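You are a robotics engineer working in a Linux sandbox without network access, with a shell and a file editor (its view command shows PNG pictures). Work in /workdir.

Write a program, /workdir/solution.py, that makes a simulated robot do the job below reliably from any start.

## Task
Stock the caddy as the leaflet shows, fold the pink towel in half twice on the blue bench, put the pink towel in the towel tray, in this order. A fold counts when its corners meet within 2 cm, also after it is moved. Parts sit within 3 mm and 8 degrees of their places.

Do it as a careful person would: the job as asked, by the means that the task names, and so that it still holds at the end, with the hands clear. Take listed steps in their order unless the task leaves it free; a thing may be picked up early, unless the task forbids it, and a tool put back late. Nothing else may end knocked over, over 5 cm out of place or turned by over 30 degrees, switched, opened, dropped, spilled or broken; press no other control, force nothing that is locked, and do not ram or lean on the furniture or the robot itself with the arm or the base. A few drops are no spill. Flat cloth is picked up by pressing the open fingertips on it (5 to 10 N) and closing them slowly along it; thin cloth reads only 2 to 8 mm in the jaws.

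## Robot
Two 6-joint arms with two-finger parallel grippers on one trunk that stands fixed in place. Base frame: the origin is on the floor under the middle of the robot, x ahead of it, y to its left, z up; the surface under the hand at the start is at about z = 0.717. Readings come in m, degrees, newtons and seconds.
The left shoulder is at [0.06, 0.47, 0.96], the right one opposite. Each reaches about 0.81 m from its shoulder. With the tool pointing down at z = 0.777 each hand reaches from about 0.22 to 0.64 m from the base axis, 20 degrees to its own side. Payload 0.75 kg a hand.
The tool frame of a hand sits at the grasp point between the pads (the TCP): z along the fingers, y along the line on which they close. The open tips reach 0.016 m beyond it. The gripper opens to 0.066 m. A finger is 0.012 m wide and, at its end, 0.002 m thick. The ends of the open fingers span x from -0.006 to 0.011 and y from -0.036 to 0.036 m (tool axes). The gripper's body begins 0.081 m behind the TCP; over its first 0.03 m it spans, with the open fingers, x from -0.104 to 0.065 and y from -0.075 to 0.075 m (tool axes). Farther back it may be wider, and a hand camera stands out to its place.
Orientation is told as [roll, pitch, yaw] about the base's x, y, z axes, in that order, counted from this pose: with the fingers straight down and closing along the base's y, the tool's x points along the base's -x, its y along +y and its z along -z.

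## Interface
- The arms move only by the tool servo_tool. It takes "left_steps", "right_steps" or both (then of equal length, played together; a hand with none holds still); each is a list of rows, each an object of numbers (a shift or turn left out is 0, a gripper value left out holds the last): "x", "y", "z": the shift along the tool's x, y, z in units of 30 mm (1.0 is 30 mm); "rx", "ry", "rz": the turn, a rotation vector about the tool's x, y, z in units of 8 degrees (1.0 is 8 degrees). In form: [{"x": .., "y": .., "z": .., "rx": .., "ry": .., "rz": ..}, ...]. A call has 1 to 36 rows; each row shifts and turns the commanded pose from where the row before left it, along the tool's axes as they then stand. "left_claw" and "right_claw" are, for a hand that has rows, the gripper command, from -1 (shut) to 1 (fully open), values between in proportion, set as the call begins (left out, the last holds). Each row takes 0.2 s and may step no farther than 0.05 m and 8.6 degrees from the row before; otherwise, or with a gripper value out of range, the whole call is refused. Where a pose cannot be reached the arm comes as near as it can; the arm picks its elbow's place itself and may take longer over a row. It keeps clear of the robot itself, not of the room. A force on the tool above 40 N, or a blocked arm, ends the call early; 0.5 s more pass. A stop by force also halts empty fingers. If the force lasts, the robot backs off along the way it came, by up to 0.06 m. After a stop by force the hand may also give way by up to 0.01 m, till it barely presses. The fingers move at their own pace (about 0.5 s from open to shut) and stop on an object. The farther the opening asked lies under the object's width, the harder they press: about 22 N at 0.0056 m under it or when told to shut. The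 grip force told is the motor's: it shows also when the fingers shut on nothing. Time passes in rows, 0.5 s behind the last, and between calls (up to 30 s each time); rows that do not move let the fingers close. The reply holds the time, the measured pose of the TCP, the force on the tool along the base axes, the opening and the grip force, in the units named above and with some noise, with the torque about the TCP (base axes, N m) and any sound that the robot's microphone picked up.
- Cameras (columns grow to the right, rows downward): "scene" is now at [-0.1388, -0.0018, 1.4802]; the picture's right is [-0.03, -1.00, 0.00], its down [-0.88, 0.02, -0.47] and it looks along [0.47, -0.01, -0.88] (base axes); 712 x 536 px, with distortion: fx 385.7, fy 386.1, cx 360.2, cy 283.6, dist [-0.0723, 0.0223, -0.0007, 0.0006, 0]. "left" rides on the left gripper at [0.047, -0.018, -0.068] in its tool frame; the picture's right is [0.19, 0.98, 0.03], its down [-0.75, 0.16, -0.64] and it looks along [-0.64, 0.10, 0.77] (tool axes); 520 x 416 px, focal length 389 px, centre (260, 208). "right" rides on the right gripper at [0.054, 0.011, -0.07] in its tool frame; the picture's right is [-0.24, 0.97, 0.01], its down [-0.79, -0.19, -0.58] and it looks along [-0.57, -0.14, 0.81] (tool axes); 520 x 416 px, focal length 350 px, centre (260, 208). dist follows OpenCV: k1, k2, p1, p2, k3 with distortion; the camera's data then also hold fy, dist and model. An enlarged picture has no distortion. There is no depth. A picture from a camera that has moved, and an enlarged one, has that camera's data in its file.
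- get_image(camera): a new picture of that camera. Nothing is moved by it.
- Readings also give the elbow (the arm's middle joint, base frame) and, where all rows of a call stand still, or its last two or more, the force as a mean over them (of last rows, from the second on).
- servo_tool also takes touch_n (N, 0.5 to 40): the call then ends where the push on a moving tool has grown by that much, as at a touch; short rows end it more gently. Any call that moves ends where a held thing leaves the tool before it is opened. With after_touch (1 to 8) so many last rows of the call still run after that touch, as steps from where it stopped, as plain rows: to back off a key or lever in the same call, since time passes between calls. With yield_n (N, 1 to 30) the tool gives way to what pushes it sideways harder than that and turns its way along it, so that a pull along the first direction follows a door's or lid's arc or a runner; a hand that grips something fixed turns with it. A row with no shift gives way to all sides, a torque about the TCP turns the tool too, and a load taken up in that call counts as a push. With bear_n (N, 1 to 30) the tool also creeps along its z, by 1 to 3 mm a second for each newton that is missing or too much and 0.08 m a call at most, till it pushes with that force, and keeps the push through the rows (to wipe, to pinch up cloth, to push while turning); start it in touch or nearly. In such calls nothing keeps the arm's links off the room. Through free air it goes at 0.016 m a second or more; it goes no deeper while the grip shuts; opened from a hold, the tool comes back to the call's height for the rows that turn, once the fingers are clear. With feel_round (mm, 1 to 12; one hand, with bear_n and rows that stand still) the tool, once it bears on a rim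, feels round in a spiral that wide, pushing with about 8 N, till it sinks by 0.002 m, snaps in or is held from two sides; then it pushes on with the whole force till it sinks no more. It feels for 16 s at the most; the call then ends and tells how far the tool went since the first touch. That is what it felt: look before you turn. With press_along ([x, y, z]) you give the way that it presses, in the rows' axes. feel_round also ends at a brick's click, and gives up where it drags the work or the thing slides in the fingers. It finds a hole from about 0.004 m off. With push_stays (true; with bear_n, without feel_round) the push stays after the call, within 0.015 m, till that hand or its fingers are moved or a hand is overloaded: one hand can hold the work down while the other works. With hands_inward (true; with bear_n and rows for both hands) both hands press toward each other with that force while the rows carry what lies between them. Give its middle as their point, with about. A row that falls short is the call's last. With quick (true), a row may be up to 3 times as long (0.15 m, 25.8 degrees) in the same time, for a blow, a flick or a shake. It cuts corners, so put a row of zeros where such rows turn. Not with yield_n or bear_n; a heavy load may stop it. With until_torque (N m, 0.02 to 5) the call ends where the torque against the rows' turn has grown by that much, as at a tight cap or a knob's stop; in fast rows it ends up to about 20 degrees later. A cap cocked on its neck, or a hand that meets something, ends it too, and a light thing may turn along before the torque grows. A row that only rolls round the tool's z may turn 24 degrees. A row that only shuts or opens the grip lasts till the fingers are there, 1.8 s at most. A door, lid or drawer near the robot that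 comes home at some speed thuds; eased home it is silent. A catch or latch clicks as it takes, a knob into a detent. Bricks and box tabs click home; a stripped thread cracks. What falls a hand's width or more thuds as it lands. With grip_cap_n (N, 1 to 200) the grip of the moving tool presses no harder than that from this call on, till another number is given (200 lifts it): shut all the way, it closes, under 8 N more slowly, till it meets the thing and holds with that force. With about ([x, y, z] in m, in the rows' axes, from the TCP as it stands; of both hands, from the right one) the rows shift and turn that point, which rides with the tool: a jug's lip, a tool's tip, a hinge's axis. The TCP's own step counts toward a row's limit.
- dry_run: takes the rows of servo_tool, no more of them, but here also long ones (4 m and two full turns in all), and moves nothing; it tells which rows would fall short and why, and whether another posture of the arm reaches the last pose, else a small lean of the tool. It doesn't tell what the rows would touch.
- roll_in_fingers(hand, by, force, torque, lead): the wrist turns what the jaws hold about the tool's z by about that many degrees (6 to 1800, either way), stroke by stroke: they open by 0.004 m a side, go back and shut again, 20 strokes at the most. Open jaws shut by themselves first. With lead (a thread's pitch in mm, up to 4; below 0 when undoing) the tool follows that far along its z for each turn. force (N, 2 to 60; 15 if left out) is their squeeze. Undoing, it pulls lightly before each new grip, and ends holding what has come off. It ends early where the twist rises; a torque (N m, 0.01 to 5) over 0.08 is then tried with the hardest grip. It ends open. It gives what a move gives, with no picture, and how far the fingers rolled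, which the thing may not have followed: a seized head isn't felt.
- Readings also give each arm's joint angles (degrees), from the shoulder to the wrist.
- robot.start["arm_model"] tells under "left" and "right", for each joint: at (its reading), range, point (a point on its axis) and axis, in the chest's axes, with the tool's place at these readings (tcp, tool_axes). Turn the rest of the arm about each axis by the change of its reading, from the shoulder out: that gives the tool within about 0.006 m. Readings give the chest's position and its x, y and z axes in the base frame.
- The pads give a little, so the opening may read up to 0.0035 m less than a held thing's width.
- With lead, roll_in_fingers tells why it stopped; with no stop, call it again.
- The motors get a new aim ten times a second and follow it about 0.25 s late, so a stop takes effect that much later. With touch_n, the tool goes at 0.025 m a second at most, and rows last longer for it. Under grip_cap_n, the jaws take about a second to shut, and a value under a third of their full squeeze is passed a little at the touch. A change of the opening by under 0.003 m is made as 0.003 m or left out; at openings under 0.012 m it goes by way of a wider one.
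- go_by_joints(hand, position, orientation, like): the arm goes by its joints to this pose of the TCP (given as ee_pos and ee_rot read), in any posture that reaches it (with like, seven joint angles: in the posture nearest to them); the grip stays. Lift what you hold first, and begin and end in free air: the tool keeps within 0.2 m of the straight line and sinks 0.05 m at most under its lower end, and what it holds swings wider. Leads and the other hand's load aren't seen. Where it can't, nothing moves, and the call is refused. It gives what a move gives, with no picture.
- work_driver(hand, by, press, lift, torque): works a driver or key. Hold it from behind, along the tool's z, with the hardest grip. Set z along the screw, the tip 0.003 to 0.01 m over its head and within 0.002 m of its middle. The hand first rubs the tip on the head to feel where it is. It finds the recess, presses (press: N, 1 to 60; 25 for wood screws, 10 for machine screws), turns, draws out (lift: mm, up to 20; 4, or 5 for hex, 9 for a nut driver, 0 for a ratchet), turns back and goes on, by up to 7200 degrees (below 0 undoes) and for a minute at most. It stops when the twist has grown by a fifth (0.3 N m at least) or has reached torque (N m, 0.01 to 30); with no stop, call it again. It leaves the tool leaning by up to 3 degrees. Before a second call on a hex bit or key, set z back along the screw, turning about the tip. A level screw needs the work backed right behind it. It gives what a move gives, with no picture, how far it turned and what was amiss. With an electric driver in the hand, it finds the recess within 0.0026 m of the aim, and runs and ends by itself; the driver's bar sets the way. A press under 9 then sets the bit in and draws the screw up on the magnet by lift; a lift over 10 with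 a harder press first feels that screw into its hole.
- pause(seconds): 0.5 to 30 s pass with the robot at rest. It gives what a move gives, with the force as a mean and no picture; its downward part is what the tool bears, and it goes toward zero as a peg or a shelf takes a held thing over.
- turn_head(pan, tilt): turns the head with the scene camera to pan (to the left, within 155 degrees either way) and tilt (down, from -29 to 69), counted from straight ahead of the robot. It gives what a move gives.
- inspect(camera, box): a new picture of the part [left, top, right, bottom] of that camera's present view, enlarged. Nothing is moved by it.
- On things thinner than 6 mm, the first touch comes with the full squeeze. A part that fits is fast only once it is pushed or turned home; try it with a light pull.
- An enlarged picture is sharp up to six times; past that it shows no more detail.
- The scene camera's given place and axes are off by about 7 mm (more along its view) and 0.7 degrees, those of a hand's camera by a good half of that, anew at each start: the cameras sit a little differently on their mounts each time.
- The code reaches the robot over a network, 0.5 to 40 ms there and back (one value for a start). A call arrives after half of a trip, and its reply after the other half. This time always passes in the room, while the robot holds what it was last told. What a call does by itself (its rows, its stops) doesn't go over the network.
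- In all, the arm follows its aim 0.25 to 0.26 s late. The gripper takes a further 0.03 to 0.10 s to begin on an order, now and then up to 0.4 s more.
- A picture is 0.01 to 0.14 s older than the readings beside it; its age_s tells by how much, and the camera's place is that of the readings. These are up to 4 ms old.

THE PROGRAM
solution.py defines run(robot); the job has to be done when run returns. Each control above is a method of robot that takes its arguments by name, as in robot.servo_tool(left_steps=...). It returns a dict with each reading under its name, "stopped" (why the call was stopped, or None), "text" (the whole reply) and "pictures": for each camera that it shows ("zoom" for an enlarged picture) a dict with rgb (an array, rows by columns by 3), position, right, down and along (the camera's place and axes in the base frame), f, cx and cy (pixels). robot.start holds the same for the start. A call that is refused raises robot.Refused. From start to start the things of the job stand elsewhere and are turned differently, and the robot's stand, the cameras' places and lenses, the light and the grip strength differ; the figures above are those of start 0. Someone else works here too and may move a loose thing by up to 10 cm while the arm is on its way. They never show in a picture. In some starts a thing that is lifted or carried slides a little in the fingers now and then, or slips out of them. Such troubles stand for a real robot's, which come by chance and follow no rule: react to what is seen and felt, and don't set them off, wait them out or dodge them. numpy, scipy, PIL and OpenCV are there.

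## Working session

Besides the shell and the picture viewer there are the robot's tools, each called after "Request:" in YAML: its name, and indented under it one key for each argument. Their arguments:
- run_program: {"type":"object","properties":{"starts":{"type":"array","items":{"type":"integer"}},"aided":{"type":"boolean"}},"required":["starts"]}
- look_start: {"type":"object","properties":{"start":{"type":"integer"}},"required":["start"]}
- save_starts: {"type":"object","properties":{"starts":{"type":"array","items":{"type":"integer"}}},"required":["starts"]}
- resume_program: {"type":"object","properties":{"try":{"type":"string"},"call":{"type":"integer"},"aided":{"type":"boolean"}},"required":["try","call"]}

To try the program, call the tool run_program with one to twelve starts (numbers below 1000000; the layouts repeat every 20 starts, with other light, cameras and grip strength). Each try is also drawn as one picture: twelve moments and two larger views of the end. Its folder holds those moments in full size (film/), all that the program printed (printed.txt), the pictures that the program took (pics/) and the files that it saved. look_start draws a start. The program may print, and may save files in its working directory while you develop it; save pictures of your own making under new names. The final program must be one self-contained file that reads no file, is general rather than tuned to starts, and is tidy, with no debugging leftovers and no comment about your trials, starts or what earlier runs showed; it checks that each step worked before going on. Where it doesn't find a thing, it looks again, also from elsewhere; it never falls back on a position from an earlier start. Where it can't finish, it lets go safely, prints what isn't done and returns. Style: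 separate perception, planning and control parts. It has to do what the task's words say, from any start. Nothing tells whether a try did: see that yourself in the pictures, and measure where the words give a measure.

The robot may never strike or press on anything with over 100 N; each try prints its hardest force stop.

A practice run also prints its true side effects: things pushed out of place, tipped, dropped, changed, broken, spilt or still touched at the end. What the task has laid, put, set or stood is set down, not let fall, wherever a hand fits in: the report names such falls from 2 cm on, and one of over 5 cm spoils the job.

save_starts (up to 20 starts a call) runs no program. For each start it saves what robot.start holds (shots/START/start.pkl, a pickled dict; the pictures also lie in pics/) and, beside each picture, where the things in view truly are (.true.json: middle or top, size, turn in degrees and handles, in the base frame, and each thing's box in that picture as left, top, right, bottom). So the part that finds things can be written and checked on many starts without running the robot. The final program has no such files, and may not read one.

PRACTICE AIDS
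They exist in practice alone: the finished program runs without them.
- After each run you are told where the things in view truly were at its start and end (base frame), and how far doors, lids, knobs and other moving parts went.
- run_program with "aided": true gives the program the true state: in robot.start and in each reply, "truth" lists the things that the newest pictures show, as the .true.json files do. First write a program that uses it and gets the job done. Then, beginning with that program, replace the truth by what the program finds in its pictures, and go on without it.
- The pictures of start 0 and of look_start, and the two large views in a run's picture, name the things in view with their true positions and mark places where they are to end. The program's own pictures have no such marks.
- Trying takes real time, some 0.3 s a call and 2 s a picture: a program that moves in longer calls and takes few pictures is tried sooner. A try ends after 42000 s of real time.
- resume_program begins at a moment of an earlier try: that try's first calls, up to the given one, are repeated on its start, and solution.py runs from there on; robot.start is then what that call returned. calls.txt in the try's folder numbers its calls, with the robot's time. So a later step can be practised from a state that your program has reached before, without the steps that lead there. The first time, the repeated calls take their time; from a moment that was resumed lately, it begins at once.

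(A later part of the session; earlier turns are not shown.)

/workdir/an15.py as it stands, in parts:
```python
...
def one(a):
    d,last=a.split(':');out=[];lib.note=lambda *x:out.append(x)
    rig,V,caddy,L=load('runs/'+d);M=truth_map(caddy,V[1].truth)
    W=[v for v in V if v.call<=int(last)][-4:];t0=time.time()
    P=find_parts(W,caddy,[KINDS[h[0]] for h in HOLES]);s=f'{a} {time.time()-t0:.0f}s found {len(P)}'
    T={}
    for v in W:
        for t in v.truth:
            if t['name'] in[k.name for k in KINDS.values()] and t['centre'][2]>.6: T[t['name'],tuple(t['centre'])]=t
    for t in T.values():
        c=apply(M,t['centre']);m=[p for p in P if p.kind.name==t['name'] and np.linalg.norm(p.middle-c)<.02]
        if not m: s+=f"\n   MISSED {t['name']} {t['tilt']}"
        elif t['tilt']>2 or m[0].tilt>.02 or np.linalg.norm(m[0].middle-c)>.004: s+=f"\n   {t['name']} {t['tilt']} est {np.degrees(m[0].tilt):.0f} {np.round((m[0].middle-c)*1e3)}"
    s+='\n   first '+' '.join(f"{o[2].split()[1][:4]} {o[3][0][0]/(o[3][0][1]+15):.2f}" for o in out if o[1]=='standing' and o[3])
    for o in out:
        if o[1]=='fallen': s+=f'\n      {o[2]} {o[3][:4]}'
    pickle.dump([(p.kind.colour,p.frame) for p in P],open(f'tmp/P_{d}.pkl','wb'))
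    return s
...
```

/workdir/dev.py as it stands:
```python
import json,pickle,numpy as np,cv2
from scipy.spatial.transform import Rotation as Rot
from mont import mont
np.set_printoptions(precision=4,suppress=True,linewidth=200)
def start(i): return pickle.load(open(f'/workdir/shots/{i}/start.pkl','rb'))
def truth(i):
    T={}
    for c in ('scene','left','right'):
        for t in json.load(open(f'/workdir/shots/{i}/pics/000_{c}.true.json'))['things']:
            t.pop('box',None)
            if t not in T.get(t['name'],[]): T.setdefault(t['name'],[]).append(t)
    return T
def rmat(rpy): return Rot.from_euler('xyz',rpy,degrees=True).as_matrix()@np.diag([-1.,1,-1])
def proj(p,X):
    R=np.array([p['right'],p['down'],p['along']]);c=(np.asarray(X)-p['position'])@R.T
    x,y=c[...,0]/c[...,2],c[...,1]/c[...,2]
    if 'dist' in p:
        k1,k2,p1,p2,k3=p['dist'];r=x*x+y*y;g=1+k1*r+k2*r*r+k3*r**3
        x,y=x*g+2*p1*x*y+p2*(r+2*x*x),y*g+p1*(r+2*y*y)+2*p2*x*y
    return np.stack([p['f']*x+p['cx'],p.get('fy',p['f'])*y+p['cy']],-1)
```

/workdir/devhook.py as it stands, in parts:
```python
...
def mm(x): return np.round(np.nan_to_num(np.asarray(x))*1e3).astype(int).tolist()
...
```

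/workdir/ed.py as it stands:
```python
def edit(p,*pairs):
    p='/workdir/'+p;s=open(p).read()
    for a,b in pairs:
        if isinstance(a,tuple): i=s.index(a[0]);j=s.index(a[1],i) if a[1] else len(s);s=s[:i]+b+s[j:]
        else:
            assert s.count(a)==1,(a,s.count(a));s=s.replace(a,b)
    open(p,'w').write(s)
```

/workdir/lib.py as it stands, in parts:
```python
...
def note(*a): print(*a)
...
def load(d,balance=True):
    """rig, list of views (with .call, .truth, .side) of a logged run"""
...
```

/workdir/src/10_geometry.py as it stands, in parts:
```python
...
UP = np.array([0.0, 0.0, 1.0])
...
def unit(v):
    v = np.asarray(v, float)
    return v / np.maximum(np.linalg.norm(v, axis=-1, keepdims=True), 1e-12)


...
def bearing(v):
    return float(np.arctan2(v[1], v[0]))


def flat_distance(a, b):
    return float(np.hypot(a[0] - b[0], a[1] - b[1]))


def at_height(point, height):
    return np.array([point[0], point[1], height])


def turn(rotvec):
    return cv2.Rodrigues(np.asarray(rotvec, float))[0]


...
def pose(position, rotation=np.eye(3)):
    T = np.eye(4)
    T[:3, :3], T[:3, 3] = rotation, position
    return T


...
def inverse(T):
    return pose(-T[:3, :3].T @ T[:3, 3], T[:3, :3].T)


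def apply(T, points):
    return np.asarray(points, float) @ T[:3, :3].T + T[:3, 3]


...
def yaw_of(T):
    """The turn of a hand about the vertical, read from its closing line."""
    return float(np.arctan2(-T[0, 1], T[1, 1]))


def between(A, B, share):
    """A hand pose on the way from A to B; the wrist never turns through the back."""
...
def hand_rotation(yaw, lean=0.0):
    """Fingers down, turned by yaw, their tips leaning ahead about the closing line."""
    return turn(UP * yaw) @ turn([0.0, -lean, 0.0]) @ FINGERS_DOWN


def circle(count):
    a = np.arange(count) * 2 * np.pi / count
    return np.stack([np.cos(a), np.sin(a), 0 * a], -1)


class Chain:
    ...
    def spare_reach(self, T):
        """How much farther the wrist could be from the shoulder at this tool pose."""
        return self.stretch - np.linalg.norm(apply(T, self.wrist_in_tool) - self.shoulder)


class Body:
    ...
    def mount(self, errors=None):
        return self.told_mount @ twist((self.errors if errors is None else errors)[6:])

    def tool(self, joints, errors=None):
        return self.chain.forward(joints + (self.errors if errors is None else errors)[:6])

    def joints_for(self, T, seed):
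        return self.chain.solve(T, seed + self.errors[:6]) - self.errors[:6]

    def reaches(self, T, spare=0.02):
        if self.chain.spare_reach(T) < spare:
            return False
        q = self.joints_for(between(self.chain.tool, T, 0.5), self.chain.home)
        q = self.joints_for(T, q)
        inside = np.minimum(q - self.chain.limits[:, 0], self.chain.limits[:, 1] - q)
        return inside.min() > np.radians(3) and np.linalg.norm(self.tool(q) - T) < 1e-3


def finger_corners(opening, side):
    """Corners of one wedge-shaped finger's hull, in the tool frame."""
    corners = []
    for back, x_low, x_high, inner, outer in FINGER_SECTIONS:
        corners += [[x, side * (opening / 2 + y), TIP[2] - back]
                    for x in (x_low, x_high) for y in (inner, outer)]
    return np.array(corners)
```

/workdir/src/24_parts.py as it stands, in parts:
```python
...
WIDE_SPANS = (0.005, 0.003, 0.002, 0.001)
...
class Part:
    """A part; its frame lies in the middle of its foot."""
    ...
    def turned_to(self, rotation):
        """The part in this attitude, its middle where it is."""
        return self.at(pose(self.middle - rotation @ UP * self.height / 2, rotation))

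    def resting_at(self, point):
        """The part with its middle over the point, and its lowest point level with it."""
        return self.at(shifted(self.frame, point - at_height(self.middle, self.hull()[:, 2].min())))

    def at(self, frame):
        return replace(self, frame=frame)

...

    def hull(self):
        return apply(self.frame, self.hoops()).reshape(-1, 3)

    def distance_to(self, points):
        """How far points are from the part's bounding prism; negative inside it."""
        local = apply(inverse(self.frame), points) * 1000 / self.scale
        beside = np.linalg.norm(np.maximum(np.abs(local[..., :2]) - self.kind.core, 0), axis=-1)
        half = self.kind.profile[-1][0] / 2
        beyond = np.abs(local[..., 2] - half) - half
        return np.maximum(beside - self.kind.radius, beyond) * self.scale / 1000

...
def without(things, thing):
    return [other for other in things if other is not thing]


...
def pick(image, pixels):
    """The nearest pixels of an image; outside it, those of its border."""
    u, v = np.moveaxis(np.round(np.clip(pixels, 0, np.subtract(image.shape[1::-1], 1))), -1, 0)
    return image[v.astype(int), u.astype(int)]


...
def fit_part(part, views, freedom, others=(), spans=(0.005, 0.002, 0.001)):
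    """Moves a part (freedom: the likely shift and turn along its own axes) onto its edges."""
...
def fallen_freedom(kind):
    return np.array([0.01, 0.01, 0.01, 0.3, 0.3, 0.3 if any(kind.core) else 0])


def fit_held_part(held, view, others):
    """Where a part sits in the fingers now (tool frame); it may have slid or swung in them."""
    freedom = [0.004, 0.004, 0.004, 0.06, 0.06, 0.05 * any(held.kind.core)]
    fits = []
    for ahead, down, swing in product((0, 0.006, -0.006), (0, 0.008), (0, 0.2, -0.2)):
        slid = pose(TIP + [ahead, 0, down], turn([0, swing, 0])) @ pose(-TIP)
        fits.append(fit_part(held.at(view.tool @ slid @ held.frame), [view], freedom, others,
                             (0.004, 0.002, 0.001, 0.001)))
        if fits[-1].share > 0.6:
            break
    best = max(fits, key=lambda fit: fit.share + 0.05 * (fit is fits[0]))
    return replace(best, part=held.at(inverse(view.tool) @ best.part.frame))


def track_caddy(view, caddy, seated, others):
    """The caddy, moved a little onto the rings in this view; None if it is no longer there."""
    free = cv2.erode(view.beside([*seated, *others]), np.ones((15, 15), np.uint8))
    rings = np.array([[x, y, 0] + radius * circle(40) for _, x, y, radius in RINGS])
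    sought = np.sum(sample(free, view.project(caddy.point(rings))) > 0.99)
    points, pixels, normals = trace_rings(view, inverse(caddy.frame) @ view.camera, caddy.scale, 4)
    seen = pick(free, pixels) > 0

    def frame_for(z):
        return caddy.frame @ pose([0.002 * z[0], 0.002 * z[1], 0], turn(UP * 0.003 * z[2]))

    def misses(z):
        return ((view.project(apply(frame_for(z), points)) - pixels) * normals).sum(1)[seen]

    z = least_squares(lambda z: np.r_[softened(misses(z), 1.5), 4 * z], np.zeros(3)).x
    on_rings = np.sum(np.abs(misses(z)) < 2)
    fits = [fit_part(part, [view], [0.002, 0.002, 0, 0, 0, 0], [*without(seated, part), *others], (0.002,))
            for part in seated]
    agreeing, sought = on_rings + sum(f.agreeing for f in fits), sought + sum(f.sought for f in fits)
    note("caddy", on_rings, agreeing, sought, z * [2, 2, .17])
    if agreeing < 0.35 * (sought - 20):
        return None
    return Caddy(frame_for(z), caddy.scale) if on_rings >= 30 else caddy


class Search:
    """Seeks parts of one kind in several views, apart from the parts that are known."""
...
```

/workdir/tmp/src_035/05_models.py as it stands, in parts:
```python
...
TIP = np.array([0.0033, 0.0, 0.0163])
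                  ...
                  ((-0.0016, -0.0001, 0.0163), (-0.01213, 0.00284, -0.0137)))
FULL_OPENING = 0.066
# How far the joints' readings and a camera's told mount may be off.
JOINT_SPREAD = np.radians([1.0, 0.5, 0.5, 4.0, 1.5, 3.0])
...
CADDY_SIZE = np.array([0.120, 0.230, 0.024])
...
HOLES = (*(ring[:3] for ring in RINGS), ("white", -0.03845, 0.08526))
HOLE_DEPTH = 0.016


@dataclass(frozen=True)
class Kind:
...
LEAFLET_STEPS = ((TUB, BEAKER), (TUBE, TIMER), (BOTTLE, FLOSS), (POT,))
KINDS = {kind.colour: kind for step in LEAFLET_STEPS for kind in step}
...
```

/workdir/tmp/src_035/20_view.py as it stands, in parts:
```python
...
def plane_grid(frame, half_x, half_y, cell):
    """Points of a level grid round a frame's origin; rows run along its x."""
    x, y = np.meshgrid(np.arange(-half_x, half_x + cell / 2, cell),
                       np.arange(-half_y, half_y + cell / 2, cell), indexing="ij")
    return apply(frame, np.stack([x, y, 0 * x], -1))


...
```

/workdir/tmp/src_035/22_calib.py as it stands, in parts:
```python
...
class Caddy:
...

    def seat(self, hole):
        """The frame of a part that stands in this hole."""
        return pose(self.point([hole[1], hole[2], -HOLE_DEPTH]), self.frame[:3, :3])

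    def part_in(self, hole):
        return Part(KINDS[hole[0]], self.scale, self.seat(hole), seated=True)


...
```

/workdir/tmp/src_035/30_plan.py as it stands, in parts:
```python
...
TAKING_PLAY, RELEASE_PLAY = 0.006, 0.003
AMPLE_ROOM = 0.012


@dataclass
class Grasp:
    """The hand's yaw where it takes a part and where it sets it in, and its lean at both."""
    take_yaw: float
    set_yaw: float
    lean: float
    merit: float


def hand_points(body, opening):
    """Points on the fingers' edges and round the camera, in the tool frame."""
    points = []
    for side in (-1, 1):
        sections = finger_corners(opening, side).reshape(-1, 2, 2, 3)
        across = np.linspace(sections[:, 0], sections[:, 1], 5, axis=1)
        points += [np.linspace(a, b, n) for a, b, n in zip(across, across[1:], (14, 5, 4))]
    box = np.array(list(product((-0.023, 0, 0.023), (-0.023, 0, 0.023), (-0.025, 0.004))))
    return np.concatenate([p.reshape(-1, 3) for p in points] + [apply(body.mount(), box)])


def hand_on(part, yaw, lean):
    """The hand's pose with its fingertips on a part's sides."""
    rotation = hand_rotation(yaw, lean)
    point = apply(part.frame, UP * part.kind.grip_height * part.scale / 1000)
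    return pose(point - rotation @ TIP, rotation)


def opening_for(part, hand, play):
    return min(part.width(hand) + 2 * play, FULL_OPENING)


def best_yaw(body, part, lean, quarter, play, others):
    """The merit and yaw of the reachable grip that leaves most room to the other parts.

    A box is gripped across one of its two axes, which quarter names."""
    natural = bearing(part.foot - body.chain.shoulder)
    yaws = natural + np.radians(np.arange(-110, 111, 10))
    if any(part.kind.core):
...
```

View /workdir/tmp/m.png

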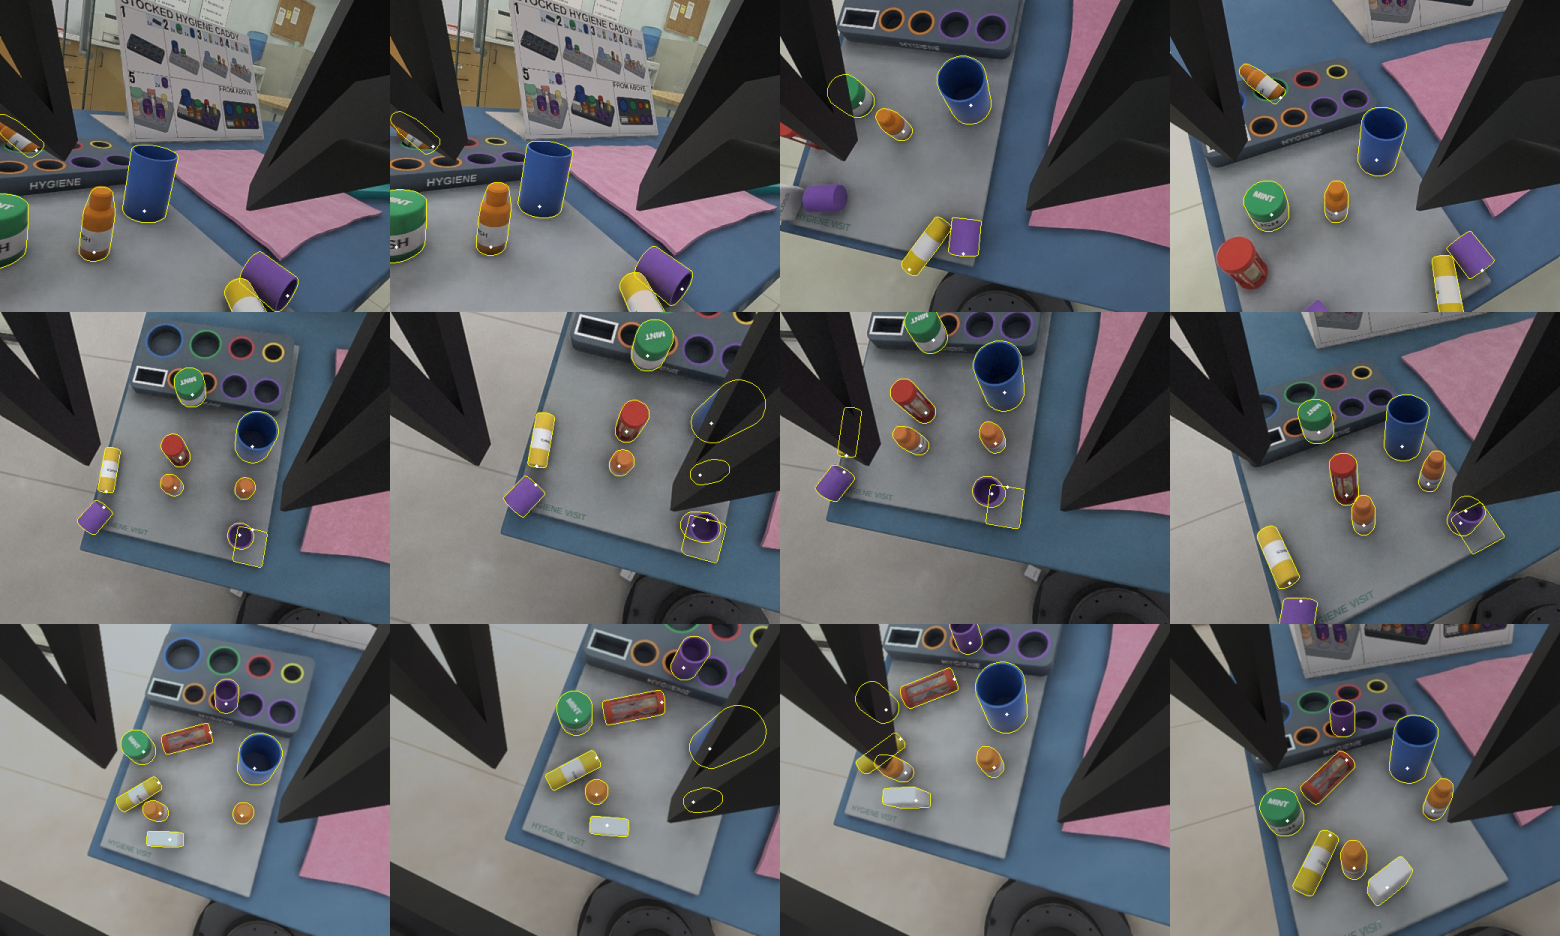

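```bash
cd /workdir && python3 - <<'E'
from lib import *
rig,V,caddy,L=load('runs/035_start5')
c=rig.left.body.chain
np.set_printoptions(precision=3,suppress=True)
print(np.degrees(c.limits),np.degrees(c.home),c.axes,c.points,c.wrist_in_tool,c.stretch)
b=rig.left.body
for r in (.22,.3,.4,.5):
  for yaw in (0,45,90,135):
    print(r,yaw,[ (l,np.degrees(b.joints_for(T,b.joints_for(between(c.tool,T,.5),c.home)))[2:].round().astype(int).tolist()) if b.reaches(T) else None for l in(-45,-25,30,45,55) for T in [pose(np.array([.06+r,.47,.75])-hand_rotation(*np.radians([yaw,l]))@TIP,hand_rotation(*np.radians([yaw,l])))]])
E
grep -h -o "row [0-9]*: [a-z][^;]*" runs/035*/out.txt | cut -d: -f2 | sort | uniq -c
```

```text
[[-175.  175.]
 [-104.   70.]
 [   2.  178.]
 [-175.  175.]
 [-105.  126.]
 [-175.  175.]] [ 39.16   3.53 102.05  -0.05  75.59  38.87] [[ 0.     0.    -1.   ]
 [ 0.631  0.775  0.   ]
 [ 0.631  0.775  0.   ]
 [-0.747  0.608  0.269]
 [ 0.632  0.775  0.001]
 [ 0.015 -0.014  1.   ]] [[0.06  0.47  0.912]
 [0.06  0.47  0.96 ]
 [0.12  0.421 1.256]
 [0.27  0.299 1.202]
 [0.345 0.238 1.175]
 [0.343 0.24  1.071]] [-0.   0.  -0.2] 0.6059253495469004
0.22 0 [(-45, [114, 0, 72, 1]), (-25, [129, 0, 50, 1]), None, None, None]
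0.22 45 [(-45, [121, 20, 66, 13]), (-25, [133, 17, 46, 19]), (30, [160, -97, 26, 168]), None, None]
0.22 90 [(-45, [138, 46, 52, 15]), (-25, [145, 41, 34, 30]), (30, [144, -44, 38, 156]), (45, [138, -47, 52, 167]), (55, [134, -47, 60, 171])]
0.22 135 [(-45, [160, 97, 43, -9]), (-25, [160, 92, 21, 22]), (30, [131, -19, 51, 165]), (45, [122, -20, 66, 169]), (55, [115, -21, 76, 171])]
0.3 0 [(-45, [93, 0, 84, 1]), (-25, [110, 0, 61, 1]), None, None, None]
0.3 45 [(-45, [102, 21, 76, 19]), (-25, [116, 16, 55, 24]), (30, [145, -86, 24, 146]), (45, [148, -100, 41, 172]), None]
0.3 90 [(-45, [123, 47, 57, 26]), (-25, [129, 37, 40, 42]), (30, [128, -41, 44, 144]), (45, [123, -48, 57, 156]), (55, [119, -50, 66, 161])]
0.3 135 [(-45, [148, 99, 42, 9]), (-25, [144, 75, 20, 48]), (30, [113, -19, 60, 160]), (45, [103, -22, 76, 163]), (55, [96, -23, 86, 164])]
0.4 0 [(-45, [57, 0, 104, 1]), (-25, [82, 0, 75, 1]), (30, [133, 0, -8, 1]), None, None]
0.4 45 [(-45, [72, 22, 91, 27]), (-25, [89, 15, 68, 30]), (30, [125, -66, 25, 118]), (45, [129, -93, 38, 151]), (55, [129, -100, 49, 163])]
0.4 90 [(-45, [100, 46, 64, 39]), (-25, [106, 32, 49, 55]), (30, [105, -37, 52, 131]), (45, [101, -47, 64, 142]), (55, [97, -52, 72, 147])]
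0.4 135 [(-45, [129, 93, 38, 29]), (-25, [123, 53, 24, 77]), (30, [87, -18, 73, 153]), (45, [73, -23, 90, 155]), (55, [64, -27, 102, 155])]
0.5 0 [None, None, (30, [110, 0, 5, 1]), None, None]
0.5 45 [None, (-25, [51, 15, 87, 36]), (30, [101, -48, 31, 95]), (45, [106, -80, 36, 129]), (55, [108, -93, 45, 144])]
0.5 90 [(-45, [71, 44, 73, 54]), (-25, [77, 28, 61, 66]), (30, [77, -33, 63, 119]), (45, [72, -45, 73, 128]), (55, [67, -51, 80, 132])]
0.5 135 [(-45, [107, 80, 37, 51]), (-25, [99, 37, 32, 98]), (30, [46, -18, 93, 146]), None, None]
      4  joint 4 at its end (1 is at the shoulder)
     11  joint 4, 6 at its end (1 is at the shoulder)
     11  joint 6 at its end (1 is at the shoulder)
     20  the arm can't take that pose from this posture
      1  the arm would meet the robot's body
```

```bash
cd /workdir && python3 - <<'E'
from ed import edit
edit('src/10_geometry.py',(("    def reaches(self","def finger_corners"),'''    def takes(self, T, joints):
        """Whether these joint angles lie within their ranges and give this pose."""
        inside = np.minimum(joints - self.chain.limits[:, 0], self.chain.limits[:, 1] - joints)
        return inside.min() > np.radians(3) and np.linalg.norm(self.tool(joints) - T) < 1e-3

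    def reaches(self, T, spare=0.02):
        if self.chain.spare_reach(T) < spare:
            return False
        halfway = self.joints_for(between(self.chain.tool, T, 0.5), self.chain.home)
        return self.takes(T, self.joints_for(T, halfway))

    def passes(self, *stops):
        """Whether the arm gets through these poses with its wrist never nearly straight."""
        joints = self.chain.home
        for (A, B), share in product(zip((self.chain.tool, *stops), stops), (0.25, 0.5, 0.75, 1.0)):
            joints = self.joints_for(between(A, B, share), joints)
            if joints[4] < np.radians(12) or not self.takes(between(A, B, share), joints):
                return False
        return True


'''))
edit('src/05_models.py',("FULL_OPENING = 0.066\n",'''# The gripper's body: boxes in the tool frame, from corner to corner.
GRIPPER_BOXES = (((-0.040, -0.075, -0.111), (0.040, 0.075, -0.081)),
                 ((-0.104, -0.024, -0.150), (0.000, 0.024, -0.085)))
FULL_OPENING = 0.066
'''),
("HOLE_DEPTH = 0.016\n",'''HOLE_DEPTH = 0.016
# The board reaches at least this far before the caddy's middle, and is as wide as the caddy.
BOARD_FRONT = 0.27
'''))
edit('src/22_calib.py',("    def seat(self, hole):",'''    def hull(self):
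        return self.point(np.array(list(product((-0.5, 0.5), (-0.5, 0.5), (-1, 0)))) * CADDY_SIZE)

    def distance_to(self, points):
        """How far points are from the caddy and the board; over them, a few millimetres count as more."""
        local = apply(inverse(self.frame), points)
        beside = (np.abs(local[..., :2]) - CADDY_SIZE[:2] * self.scale / 2).max(-1)
        return np.minimum(np.maximum(beside, 2 * local[..., 2]), 3 * (points[..., 2] - self.board_height))

    def seat(self, hole):'''))
edit('src/24_parts.py',
(('def fit_held_part','def track_caddy'),'''def fit_held_part(held, view, others):
    """Where a part sits in the fingers now (tool frame); it may have slid or swung in them."""
    freedom = [0.003, 0.003, 0.004, 0.04, 0.04, 0.02 * any(held.kind.core)]
    best, best_merit = held, 0.3
    for ahead, swing, down in product((0, 0.006, -0.006), (0, 0.2, -0.2), (0, 0.005, 0.01)):
        slid = pose(TIP + [ahead, 0, down], turn([0, swing, 0])) @ pose(-TIP)
        for spans in ((0.0015, 0.001, 0.001), (0.004, 0.002, 0.001, 0.001)):
            fit = fit_part(held.at(view.tool @ slid @ held.frame), [view], freedom, others, spans)
            now = held.at(inverse(view.tool) @ fit.part.frame)
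            merit = fit.share - 12 * np.linalg.norm(now.foot - held.foot)
            if merit > best_merit:
                best, best_merit = now, merit
        if best_merit > 0.55:
            break
    note("in hand", round(best_merit, 2), "heart", (best.heart - held.heart) * 1e3, "foot", (best.foot - held.foot) * 1e3, "tilt", np.degrees((view.tool @ best.frame)[:2, 2]))
    return best


def fit_either_way(part, views, others, origin):
    """Fits a fallen part both ways round. If they look alike, its foot is the end nearer to the
    place where it came down."""
    ways = [part]
    if part.tilt > np.radians(75):
        ways.append(part.turned_to(part.frame[:3, :3] @ np.diag([1.0, -1, -1])))
    fits = [fit_part(way, views, fallen_freedom(part.kind), others, WIDE_SPANS)
            for way in sorted(ways, key=lambda way: flat_distance(way.foot, origin))]
    note("ways", [(f.agreeing, f.sought, mm(f.part.foot), round(np.degrees(f.part.tilt))) for f in fits])
    return max(fits, key=lambda fit: fit.agreeing - 0.5 * fit.sought + 12 * (fit is fits[0]))


def seat_evidence(views, caddy, hole, others):
    """From zero to one: how well the views show this hole's part seated in it."""
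    part = caddy.part_in(hole)
    fit = fit_part(part, views, [0.003, 0.003, 0.002, 0, 0, 0.05 * any(part.kind.core)], others, (0.003, 0.001))
    off = fit.part.foot - part.foot
    note("seat", hole[0], fit.agreeing, fit.sought, off * 1e3)
    return fit.agreeing / (fit.sought + 5) * (np.abs(off).max() < 0.004)


'''))
edit('src/30_plan.py',(("AMPLE_ROOM = 0.012",None),'''AMPLE_ROOM = 0.012
WIDEST_GRIP = 0.056
# A part that leans by less than this is handled as a standing one.
UPRIGHT = np.radians(14)
CARRY_CLEARANCE = 0.012


@dataclass
class Transfer:
    """The hand's pose where it takes a part, and the frame in which the part is to end."""
    take: np.ndarray = None
    goal: np.ndarray = None
    merit: float = -1.0


def hand_points(body, opening):
    """Points on the fingers' edges, on the gripper's body and round the camera, in the tool frame."""
    def box(low, high):
        return np.array(list(product(*np.linspace(low, high, 4).T[:2], (low[2], high[2]))))

    points = [box(*corners) for corners in GRIPPER_BOXES]
    points.append(apply(body.mount(), box((-0.023, -0.023, -0.025), (0.023, 0.023, 0.004))))
    for side in (-1, 1):
        sections = finger_corners(opening, side).reshape(-1, 2, 2, 3)
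        across = np.linspace(sections[:, 0], sections[:, 1], 4, axis=1)
        points += [np.linspace(a, b, n) for a, b, n in zip(across, across[1:], (11, 3, 2))]
    return np.concatenate([p.reshape(-1, 3) for p in points])


def opening_for(part, hand, play):
    return min(part.width(hand) + 2 * play, FULL_OPENING)


def hand_on(part, yaw, lean):
    """The hand's pose with its fingertips on a part's sides."""
    rotation = hand_rotation(yaw, lean)
    point = apply(part.frame, UP * part.kind.grip_height * part.scale / 1000)
    if part.tilt > np.radians(70):
        point = (point + part.middle) / 2 - 0.003 * UP
        point -= (point - part.middle) @ rotation[:, 1] * rotation[:, 1]
    return pose(point - rotation @ TIP, rotation)


def grips(part):
    """Lists of hand poses; all poses of a list leave the part sitting alike in the fingers."""
    axes = part.frame[:3, :3].T
    if part.tilt < UPRIGHT:
        groups = ([bearing(axis) + np.array([0, np.pi]) for axis in axes[:2]] if any(part.kind.core)
                  else [np.radians(np.arange(-150, 151, 10))])
        return [[hand_on(part, yaw, lean) for yaw in yaws]
                for yaws, lean in product(groups, np.radians([0, 8, 16, 24, 32]))]
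    if not any(part.kind.core):
        axes = [UP, unit(np.cross(UP, axes[2])), axes[2]]
    return [[hand_on(part, bearing(axis) + quarter, lean)]
            for axis, width in zip(axes, part.size) if abs(axis[2]) < 0.35 and width < WIDEST_GRIP
            for quarter, lean in product((np.pi / 2, -np.pi / 2), np.radians([-45, -35, -18, 0, 18, 35, 45]))]


def roomiest(body, hands, opening, things):
    """The merits and numbers of the hand poses in reach, first those that leave the things most room."""
    spares = np.array([body.chain.spare_reach(hand) for hand in hands])
    twists = np.abs([yaw_of(hand) - bearing(hand[:3, 3] - body.chain.shoulder) for hand in hands])
    shape = hand_points(body, opening)
    points = np.array([apply(hand, shape) for hand in hands])
    low = points[..., 2] < max(thing.hull()[:, 2].max() for thing in things) + AMPLE_ROOM
    room = np.full(low.shape, AMPLE_ROOM)
    room[low] = np.min([thing.distance_to(points[low]) for thing in things], 0)
    merits = np.minimum(room.min(1), AMPLE_ROOM) - 0.002 * twists - 0.15 * np.maximum(0.055 - spares, 0)
    return [(merits[n], n) for n in np.argsort(-merits) if spares[n] > 0.032 and twists[n] < 2.3]


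def takes(body, part, things):
    """For each way of holding a part the merit and pose of the best grip, the best first."""
    found = []
    for hands in grips(part):
        for merit, n in roomiest(body, hands, opening_for(part, hands[0], TAKING_PLAY), things):
            if body.passes(hands[n]):
                found.append((merit - 0.006 * np.arccos(-hands[n][2, 2] * 0.9999), hands[n]))
                break
    return sorted(found, key=lambda take: -take[0])


def plan_transfer(body, part, goals, things):
    """The best way to bring a part into any of these frames."""
    best = Transfer()
    for taking, take in takes(body, part, things):
        puts = [goal @ inverse(part.frame) @ take for goal in goals]
        if taking < best.merit - 0.002 or puts[0][2, 2] > -np.cos(np.radians(59)):
            continue
        for putting, n in roomiest(body, puts, opening_for(part, take, RELEASE_PLAY), things)[:20]:
            merit = 0.8 * min(taking, putting) + 0.2 * max(taking, putting)
            if merit > best.merit and body.passes(take, puts[n]):
                best = Transfer(take, goals[n], merit)
    return best


def spun(frame, about, count):
    """The frame, turned in so many equal steps about the vertical through a point."""
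    return [pose(about, turn(UP * 2 * np.pi * n / count)) @ pose(-about) @ frame for n in range(count)]


def plan_seating(body, part, caddy, hole, others):
    seat = caddy.seat(hole)
    return plan_transfer(body, part, spun(seat, seat[:3, 3], 2 if any(part.kind.core) else 36), [caddy, *others])


def free_spots(part, caddy, others, count):
    """Places on the board that are far from the other parts and near to this one."""
    spots = caddy.point(plane_grid(pose([-0.17, 0, -CADDY_SIZE[2]]), 0.06, 0.08, 0.02)).reshape(-1, 3)
    room = np.min([np.full(len(spots), 0.06)]
                  + [other.distance_to(spots + 0.01 * UP) for other in others], 0)
    return spots[np.argsort(0.08 * np.linalg.norm(spots - part.middle, axis=1) - room)[:count]]


def plan_standing(body, part, caddy, others):
    """How to stand a part up on a free place of the board."""
    goals = [goal for spot in free_spots(part, caddy, others, 6) for goal in spun(pose(spot), spot, 18)]
    return plan_transfer(body, part, goals, [caddy, *others])


def plan_righting(body, part, caddy, others):
    """How to stand a fallen part up or, where it lies too ill for that, to lay it better."""
    direct = plan_standing(body, part, caddy, others)
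    if direct.merit > -0.002:
        return direct
    places = []
    for spot in free_spots(part, caddy, others, 3):
        for goal in spun(part.resting_at(spot).frame, spot, 8):
            if all(other.distance_to(part.at(goal).hull()).min() > 0.006 for other in others):
                places.append((plan_standing(body, part.at(goal), caddy, others).merit, goal))
    merit, goal = max(places, key=lambda place: place[0], default=(-1.0, None))
    if merit <= direct.merit:
        return direct
    return max(direct, plan_transfer(body, part, [goal], [caddy, *others]), key=lambda plan: plan.merit)


def plan_step(body, caddy, holes, loose, seated):
    """Of one step of the leaflet, the part and hole to do first: (merit, part, hole)."""
    choices = [(-np.inf if holes else AMPLE_ROOM, None, None)]
    for hole, part in product(holes, loose):
        if part.kind.colour == hole[0]:
            rest = without(loose, part)
            now = plan_seating(body, part, caddy, hole, rest + seated).merit
            later = plan_step(body, caddy, without(holes, hole), rest, seated + [caddy.part_in(hole)])[0]
            way = flat_distance(part.foot, caddy.part_in(hole).foot)
            choices.append((min(now, max(later, -1.0)) + 0.01 * now - 0.003 * way * len(holes), part, hole))
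    return max(choices, key=lambda choice: choice[0])


# ======================================================================
# Planning: a low way for a carried part, so that it would not fall far
# ======================================================================

class Terrain:
    """The heights of the board, the caddy and the parts, each widened by a margin."""
    CELL = 0.002

    def __init__(self, caddy, parts):
        self.middle = caddy.frame[:2, 3]
        heights = np.full((600, 600), caddy.board_height, np.float32)
        for hull in sorted((thing.hull() for thing in (caddy, *parts)), key=lambda hull: hull[:, 2].max()):
            cv2.fillConvexPoly(heights, cv2.convexHull(np.int32(self.cells(hull).round())), hull[:, 2].max())
        self.heights = cv2.dilate(heights, cv2.getStructuringElement(cv2.MORPH_ELLIPSE, (7, 7)))

    def cells(self, points):
        return (points[..., :2] - self.middle) / self.CELL + 300

    def lift(self, points):
        """By how much each cloud of points has to be raised to rest on the terrain."""
        return (pick(self.heights, self.cells(points)) - points[..., 2]).max(-1)


def cheapest_route(cost, start, end):
    """The cells along the cheapest way through a grid."""
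    steps = [step for step in product((-1, 0, 1), repeat=2) if any(step)]
    cost = np.pad(cost, (0, 1), constant_values=np.inf)
    total = np.full(cost.shape, np.inf)
    total[end] = 0.0
    for _, step in product(range(len(cost)), steps):
        total = np.minimum(total, np.roll(total, step, (0, 1)) + cost * np.hypot(*step))
    route = [start]
    while route[-1] != end:
        route.append(min((tuple(np.add(route[-1], step)) for step in steps), key=total.__getitem__))
    return tuple(np.transpose(route))


def carry_way(body, held, start, end, caddy, others):
    """Hand poses from over the start to over the end that keep a held part just clear of all things."""
    terrain = Terrain(caddy, others)
    shape = np.vstack([hand_points(body, held.width(np.eye(4)))[1::2], held.hull()[::3], held.foot])
    a, b = apply(start, held.middle), apply(end, held.middle)

    def rotations(shares):
        return np.array([between(start, end, share)[:3, :3] for share in shares])

    def clouds(turns):
        return (shape - held.middle) @ turns.transpose(0, 2, 1)

    local = plane_grid(pose([-0.11, -0.04, 0]), 0.2, 0.2, 0.006)
    grid = caddy.point(local)
    behind, ahead = (np.linalg.norm((grid - point)[..., :2], axis=-1) for point in (a, b))
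    stage = np.round(8 * behind / (behind + ahead + 1e-6)).astype(int)
    rise = terrain.lift(grid[..., None, :] + clouds(rotations(np.linspace(0, 1, 9)))[stage])
    off_board = (np.abs(local[..., 1]) > CADDY_SIZE[1] / 2 - 0.02) | (local[..., 0] < 0.02 - BOARD_FRONT)
    cost = 1 + ((rise - rise.min()) / 0.01) ** 2 + 8 * off_board
    route = cheapest_route(cost + ndimage.gaussian_filter(cost, 1.0),
                           *(np.unravel_index(d.argmin(), d.shape) for d in (behind, ahead)))
    places = np.vstack([a, ndimage.gaussian_filter1d(grid[route], 1.0, axis=0, mode="nearest")[1:-1], b])
    shares = np.linspace(0, 1, max(len(places) // 2, 10))
    places = np.transpose([np.interp(shares, np.linspace(0, 1, len(places)), p) for p in places.T])
    turns = rotations(shares)
    heights = places[:, 2] + terrain.lift(places[:, None] + clouds(turns)) + CARRY_CLEARANCE
    return [pose(at_height(place, height) - rotation @ held.middle, rotation)
            for place, height, rotation in zip(places, ndimage.maximum_filter1d(heights, 3), turns)]
'''))
E
cat > an18.py <<'E'
import lib,sys,time
from lib import *
lib.note=lambda *a:0
ims=[]
for d in sys.argv[1:]:
    rig,V,caddy,L=load('runs/'+d);body=rig.left.body
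    loose=[Part(KINDS[c],caddy.scale,F) for c,F in pickle.load(open(f'tmp/P_{d}.pkl','rb'))];filled=[];t0=time.time()
    for step in LEAFLET_STEPS:
        while holes:=[h for h in HOLES if KINDS[h[0]] in step and h not in filled]:
            seated=[caddy.part_in(h) for h in filled]
            m,part,hole=plan_step(body,caddy,holes,loose,seated);loose.remove(part)
            pl=plan_seating(body,part,caddy,hole,loose+seated);held=part.at(inverse(pl.take)@part.frame);put=pl.goal@inverse(held.frame)
            way=carry_way(body,held,pl.take,put,caddy,loose+seated)
            im=np.full((260,170,3),90,np.uint8);f=lambda p:np.int32((apply(inverse(caddy.frame),p)[...,1::-1]*-580)+[85,50])
            for t in(caddy,*loose,*seated): cv2.fillConvexPoly(im,cv2.convexHull(f(t.hull())),(40,40,40) if t is caddy else (200,200,200))
            for T in way:
                p=apply(T,held.foot);h=(p[2]-caddy.board_height-.012)/.06;cv2.circle(im,tuple(f(p).tolist()),3,(0,int(255*min(1,max(0,2-2*h))),int(255*min(1,2*h))),-1)
            cv2.putText(im,f"{part.kind.name.split()[1][:4]} {pl.merit*1e3:.0f} {np.degrees(yaw_of(pl.take)):.0f} {np.degrees(yaw_of(put)):.0f} L{np.degrees(np.arccos(-pl.take[2,2]*.99999)):.0f}",(2,255),0,.45,(255,255,255))
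            ims.append(im);filled.append(hole)
    print(d,time.time()-t0)
cv2.imwrite('tmp/m.png',np.vstack([np.hstack(ims[i:i+9]) for i in range(0,len(ims),9)]))
E
OMP_NUM_THREADS=1 python3 an15.py 012_start18:24 >/dev/null; OMP_NUM_THREADS=1 python3 an18.py 012_start2 012_start4 028_start8 012_start18
```

```text
012_start2 7.4852354526519775
012_start4 7.445780992507935
028_start8 7.978501319885254
012_start18 8.200245380401611
```

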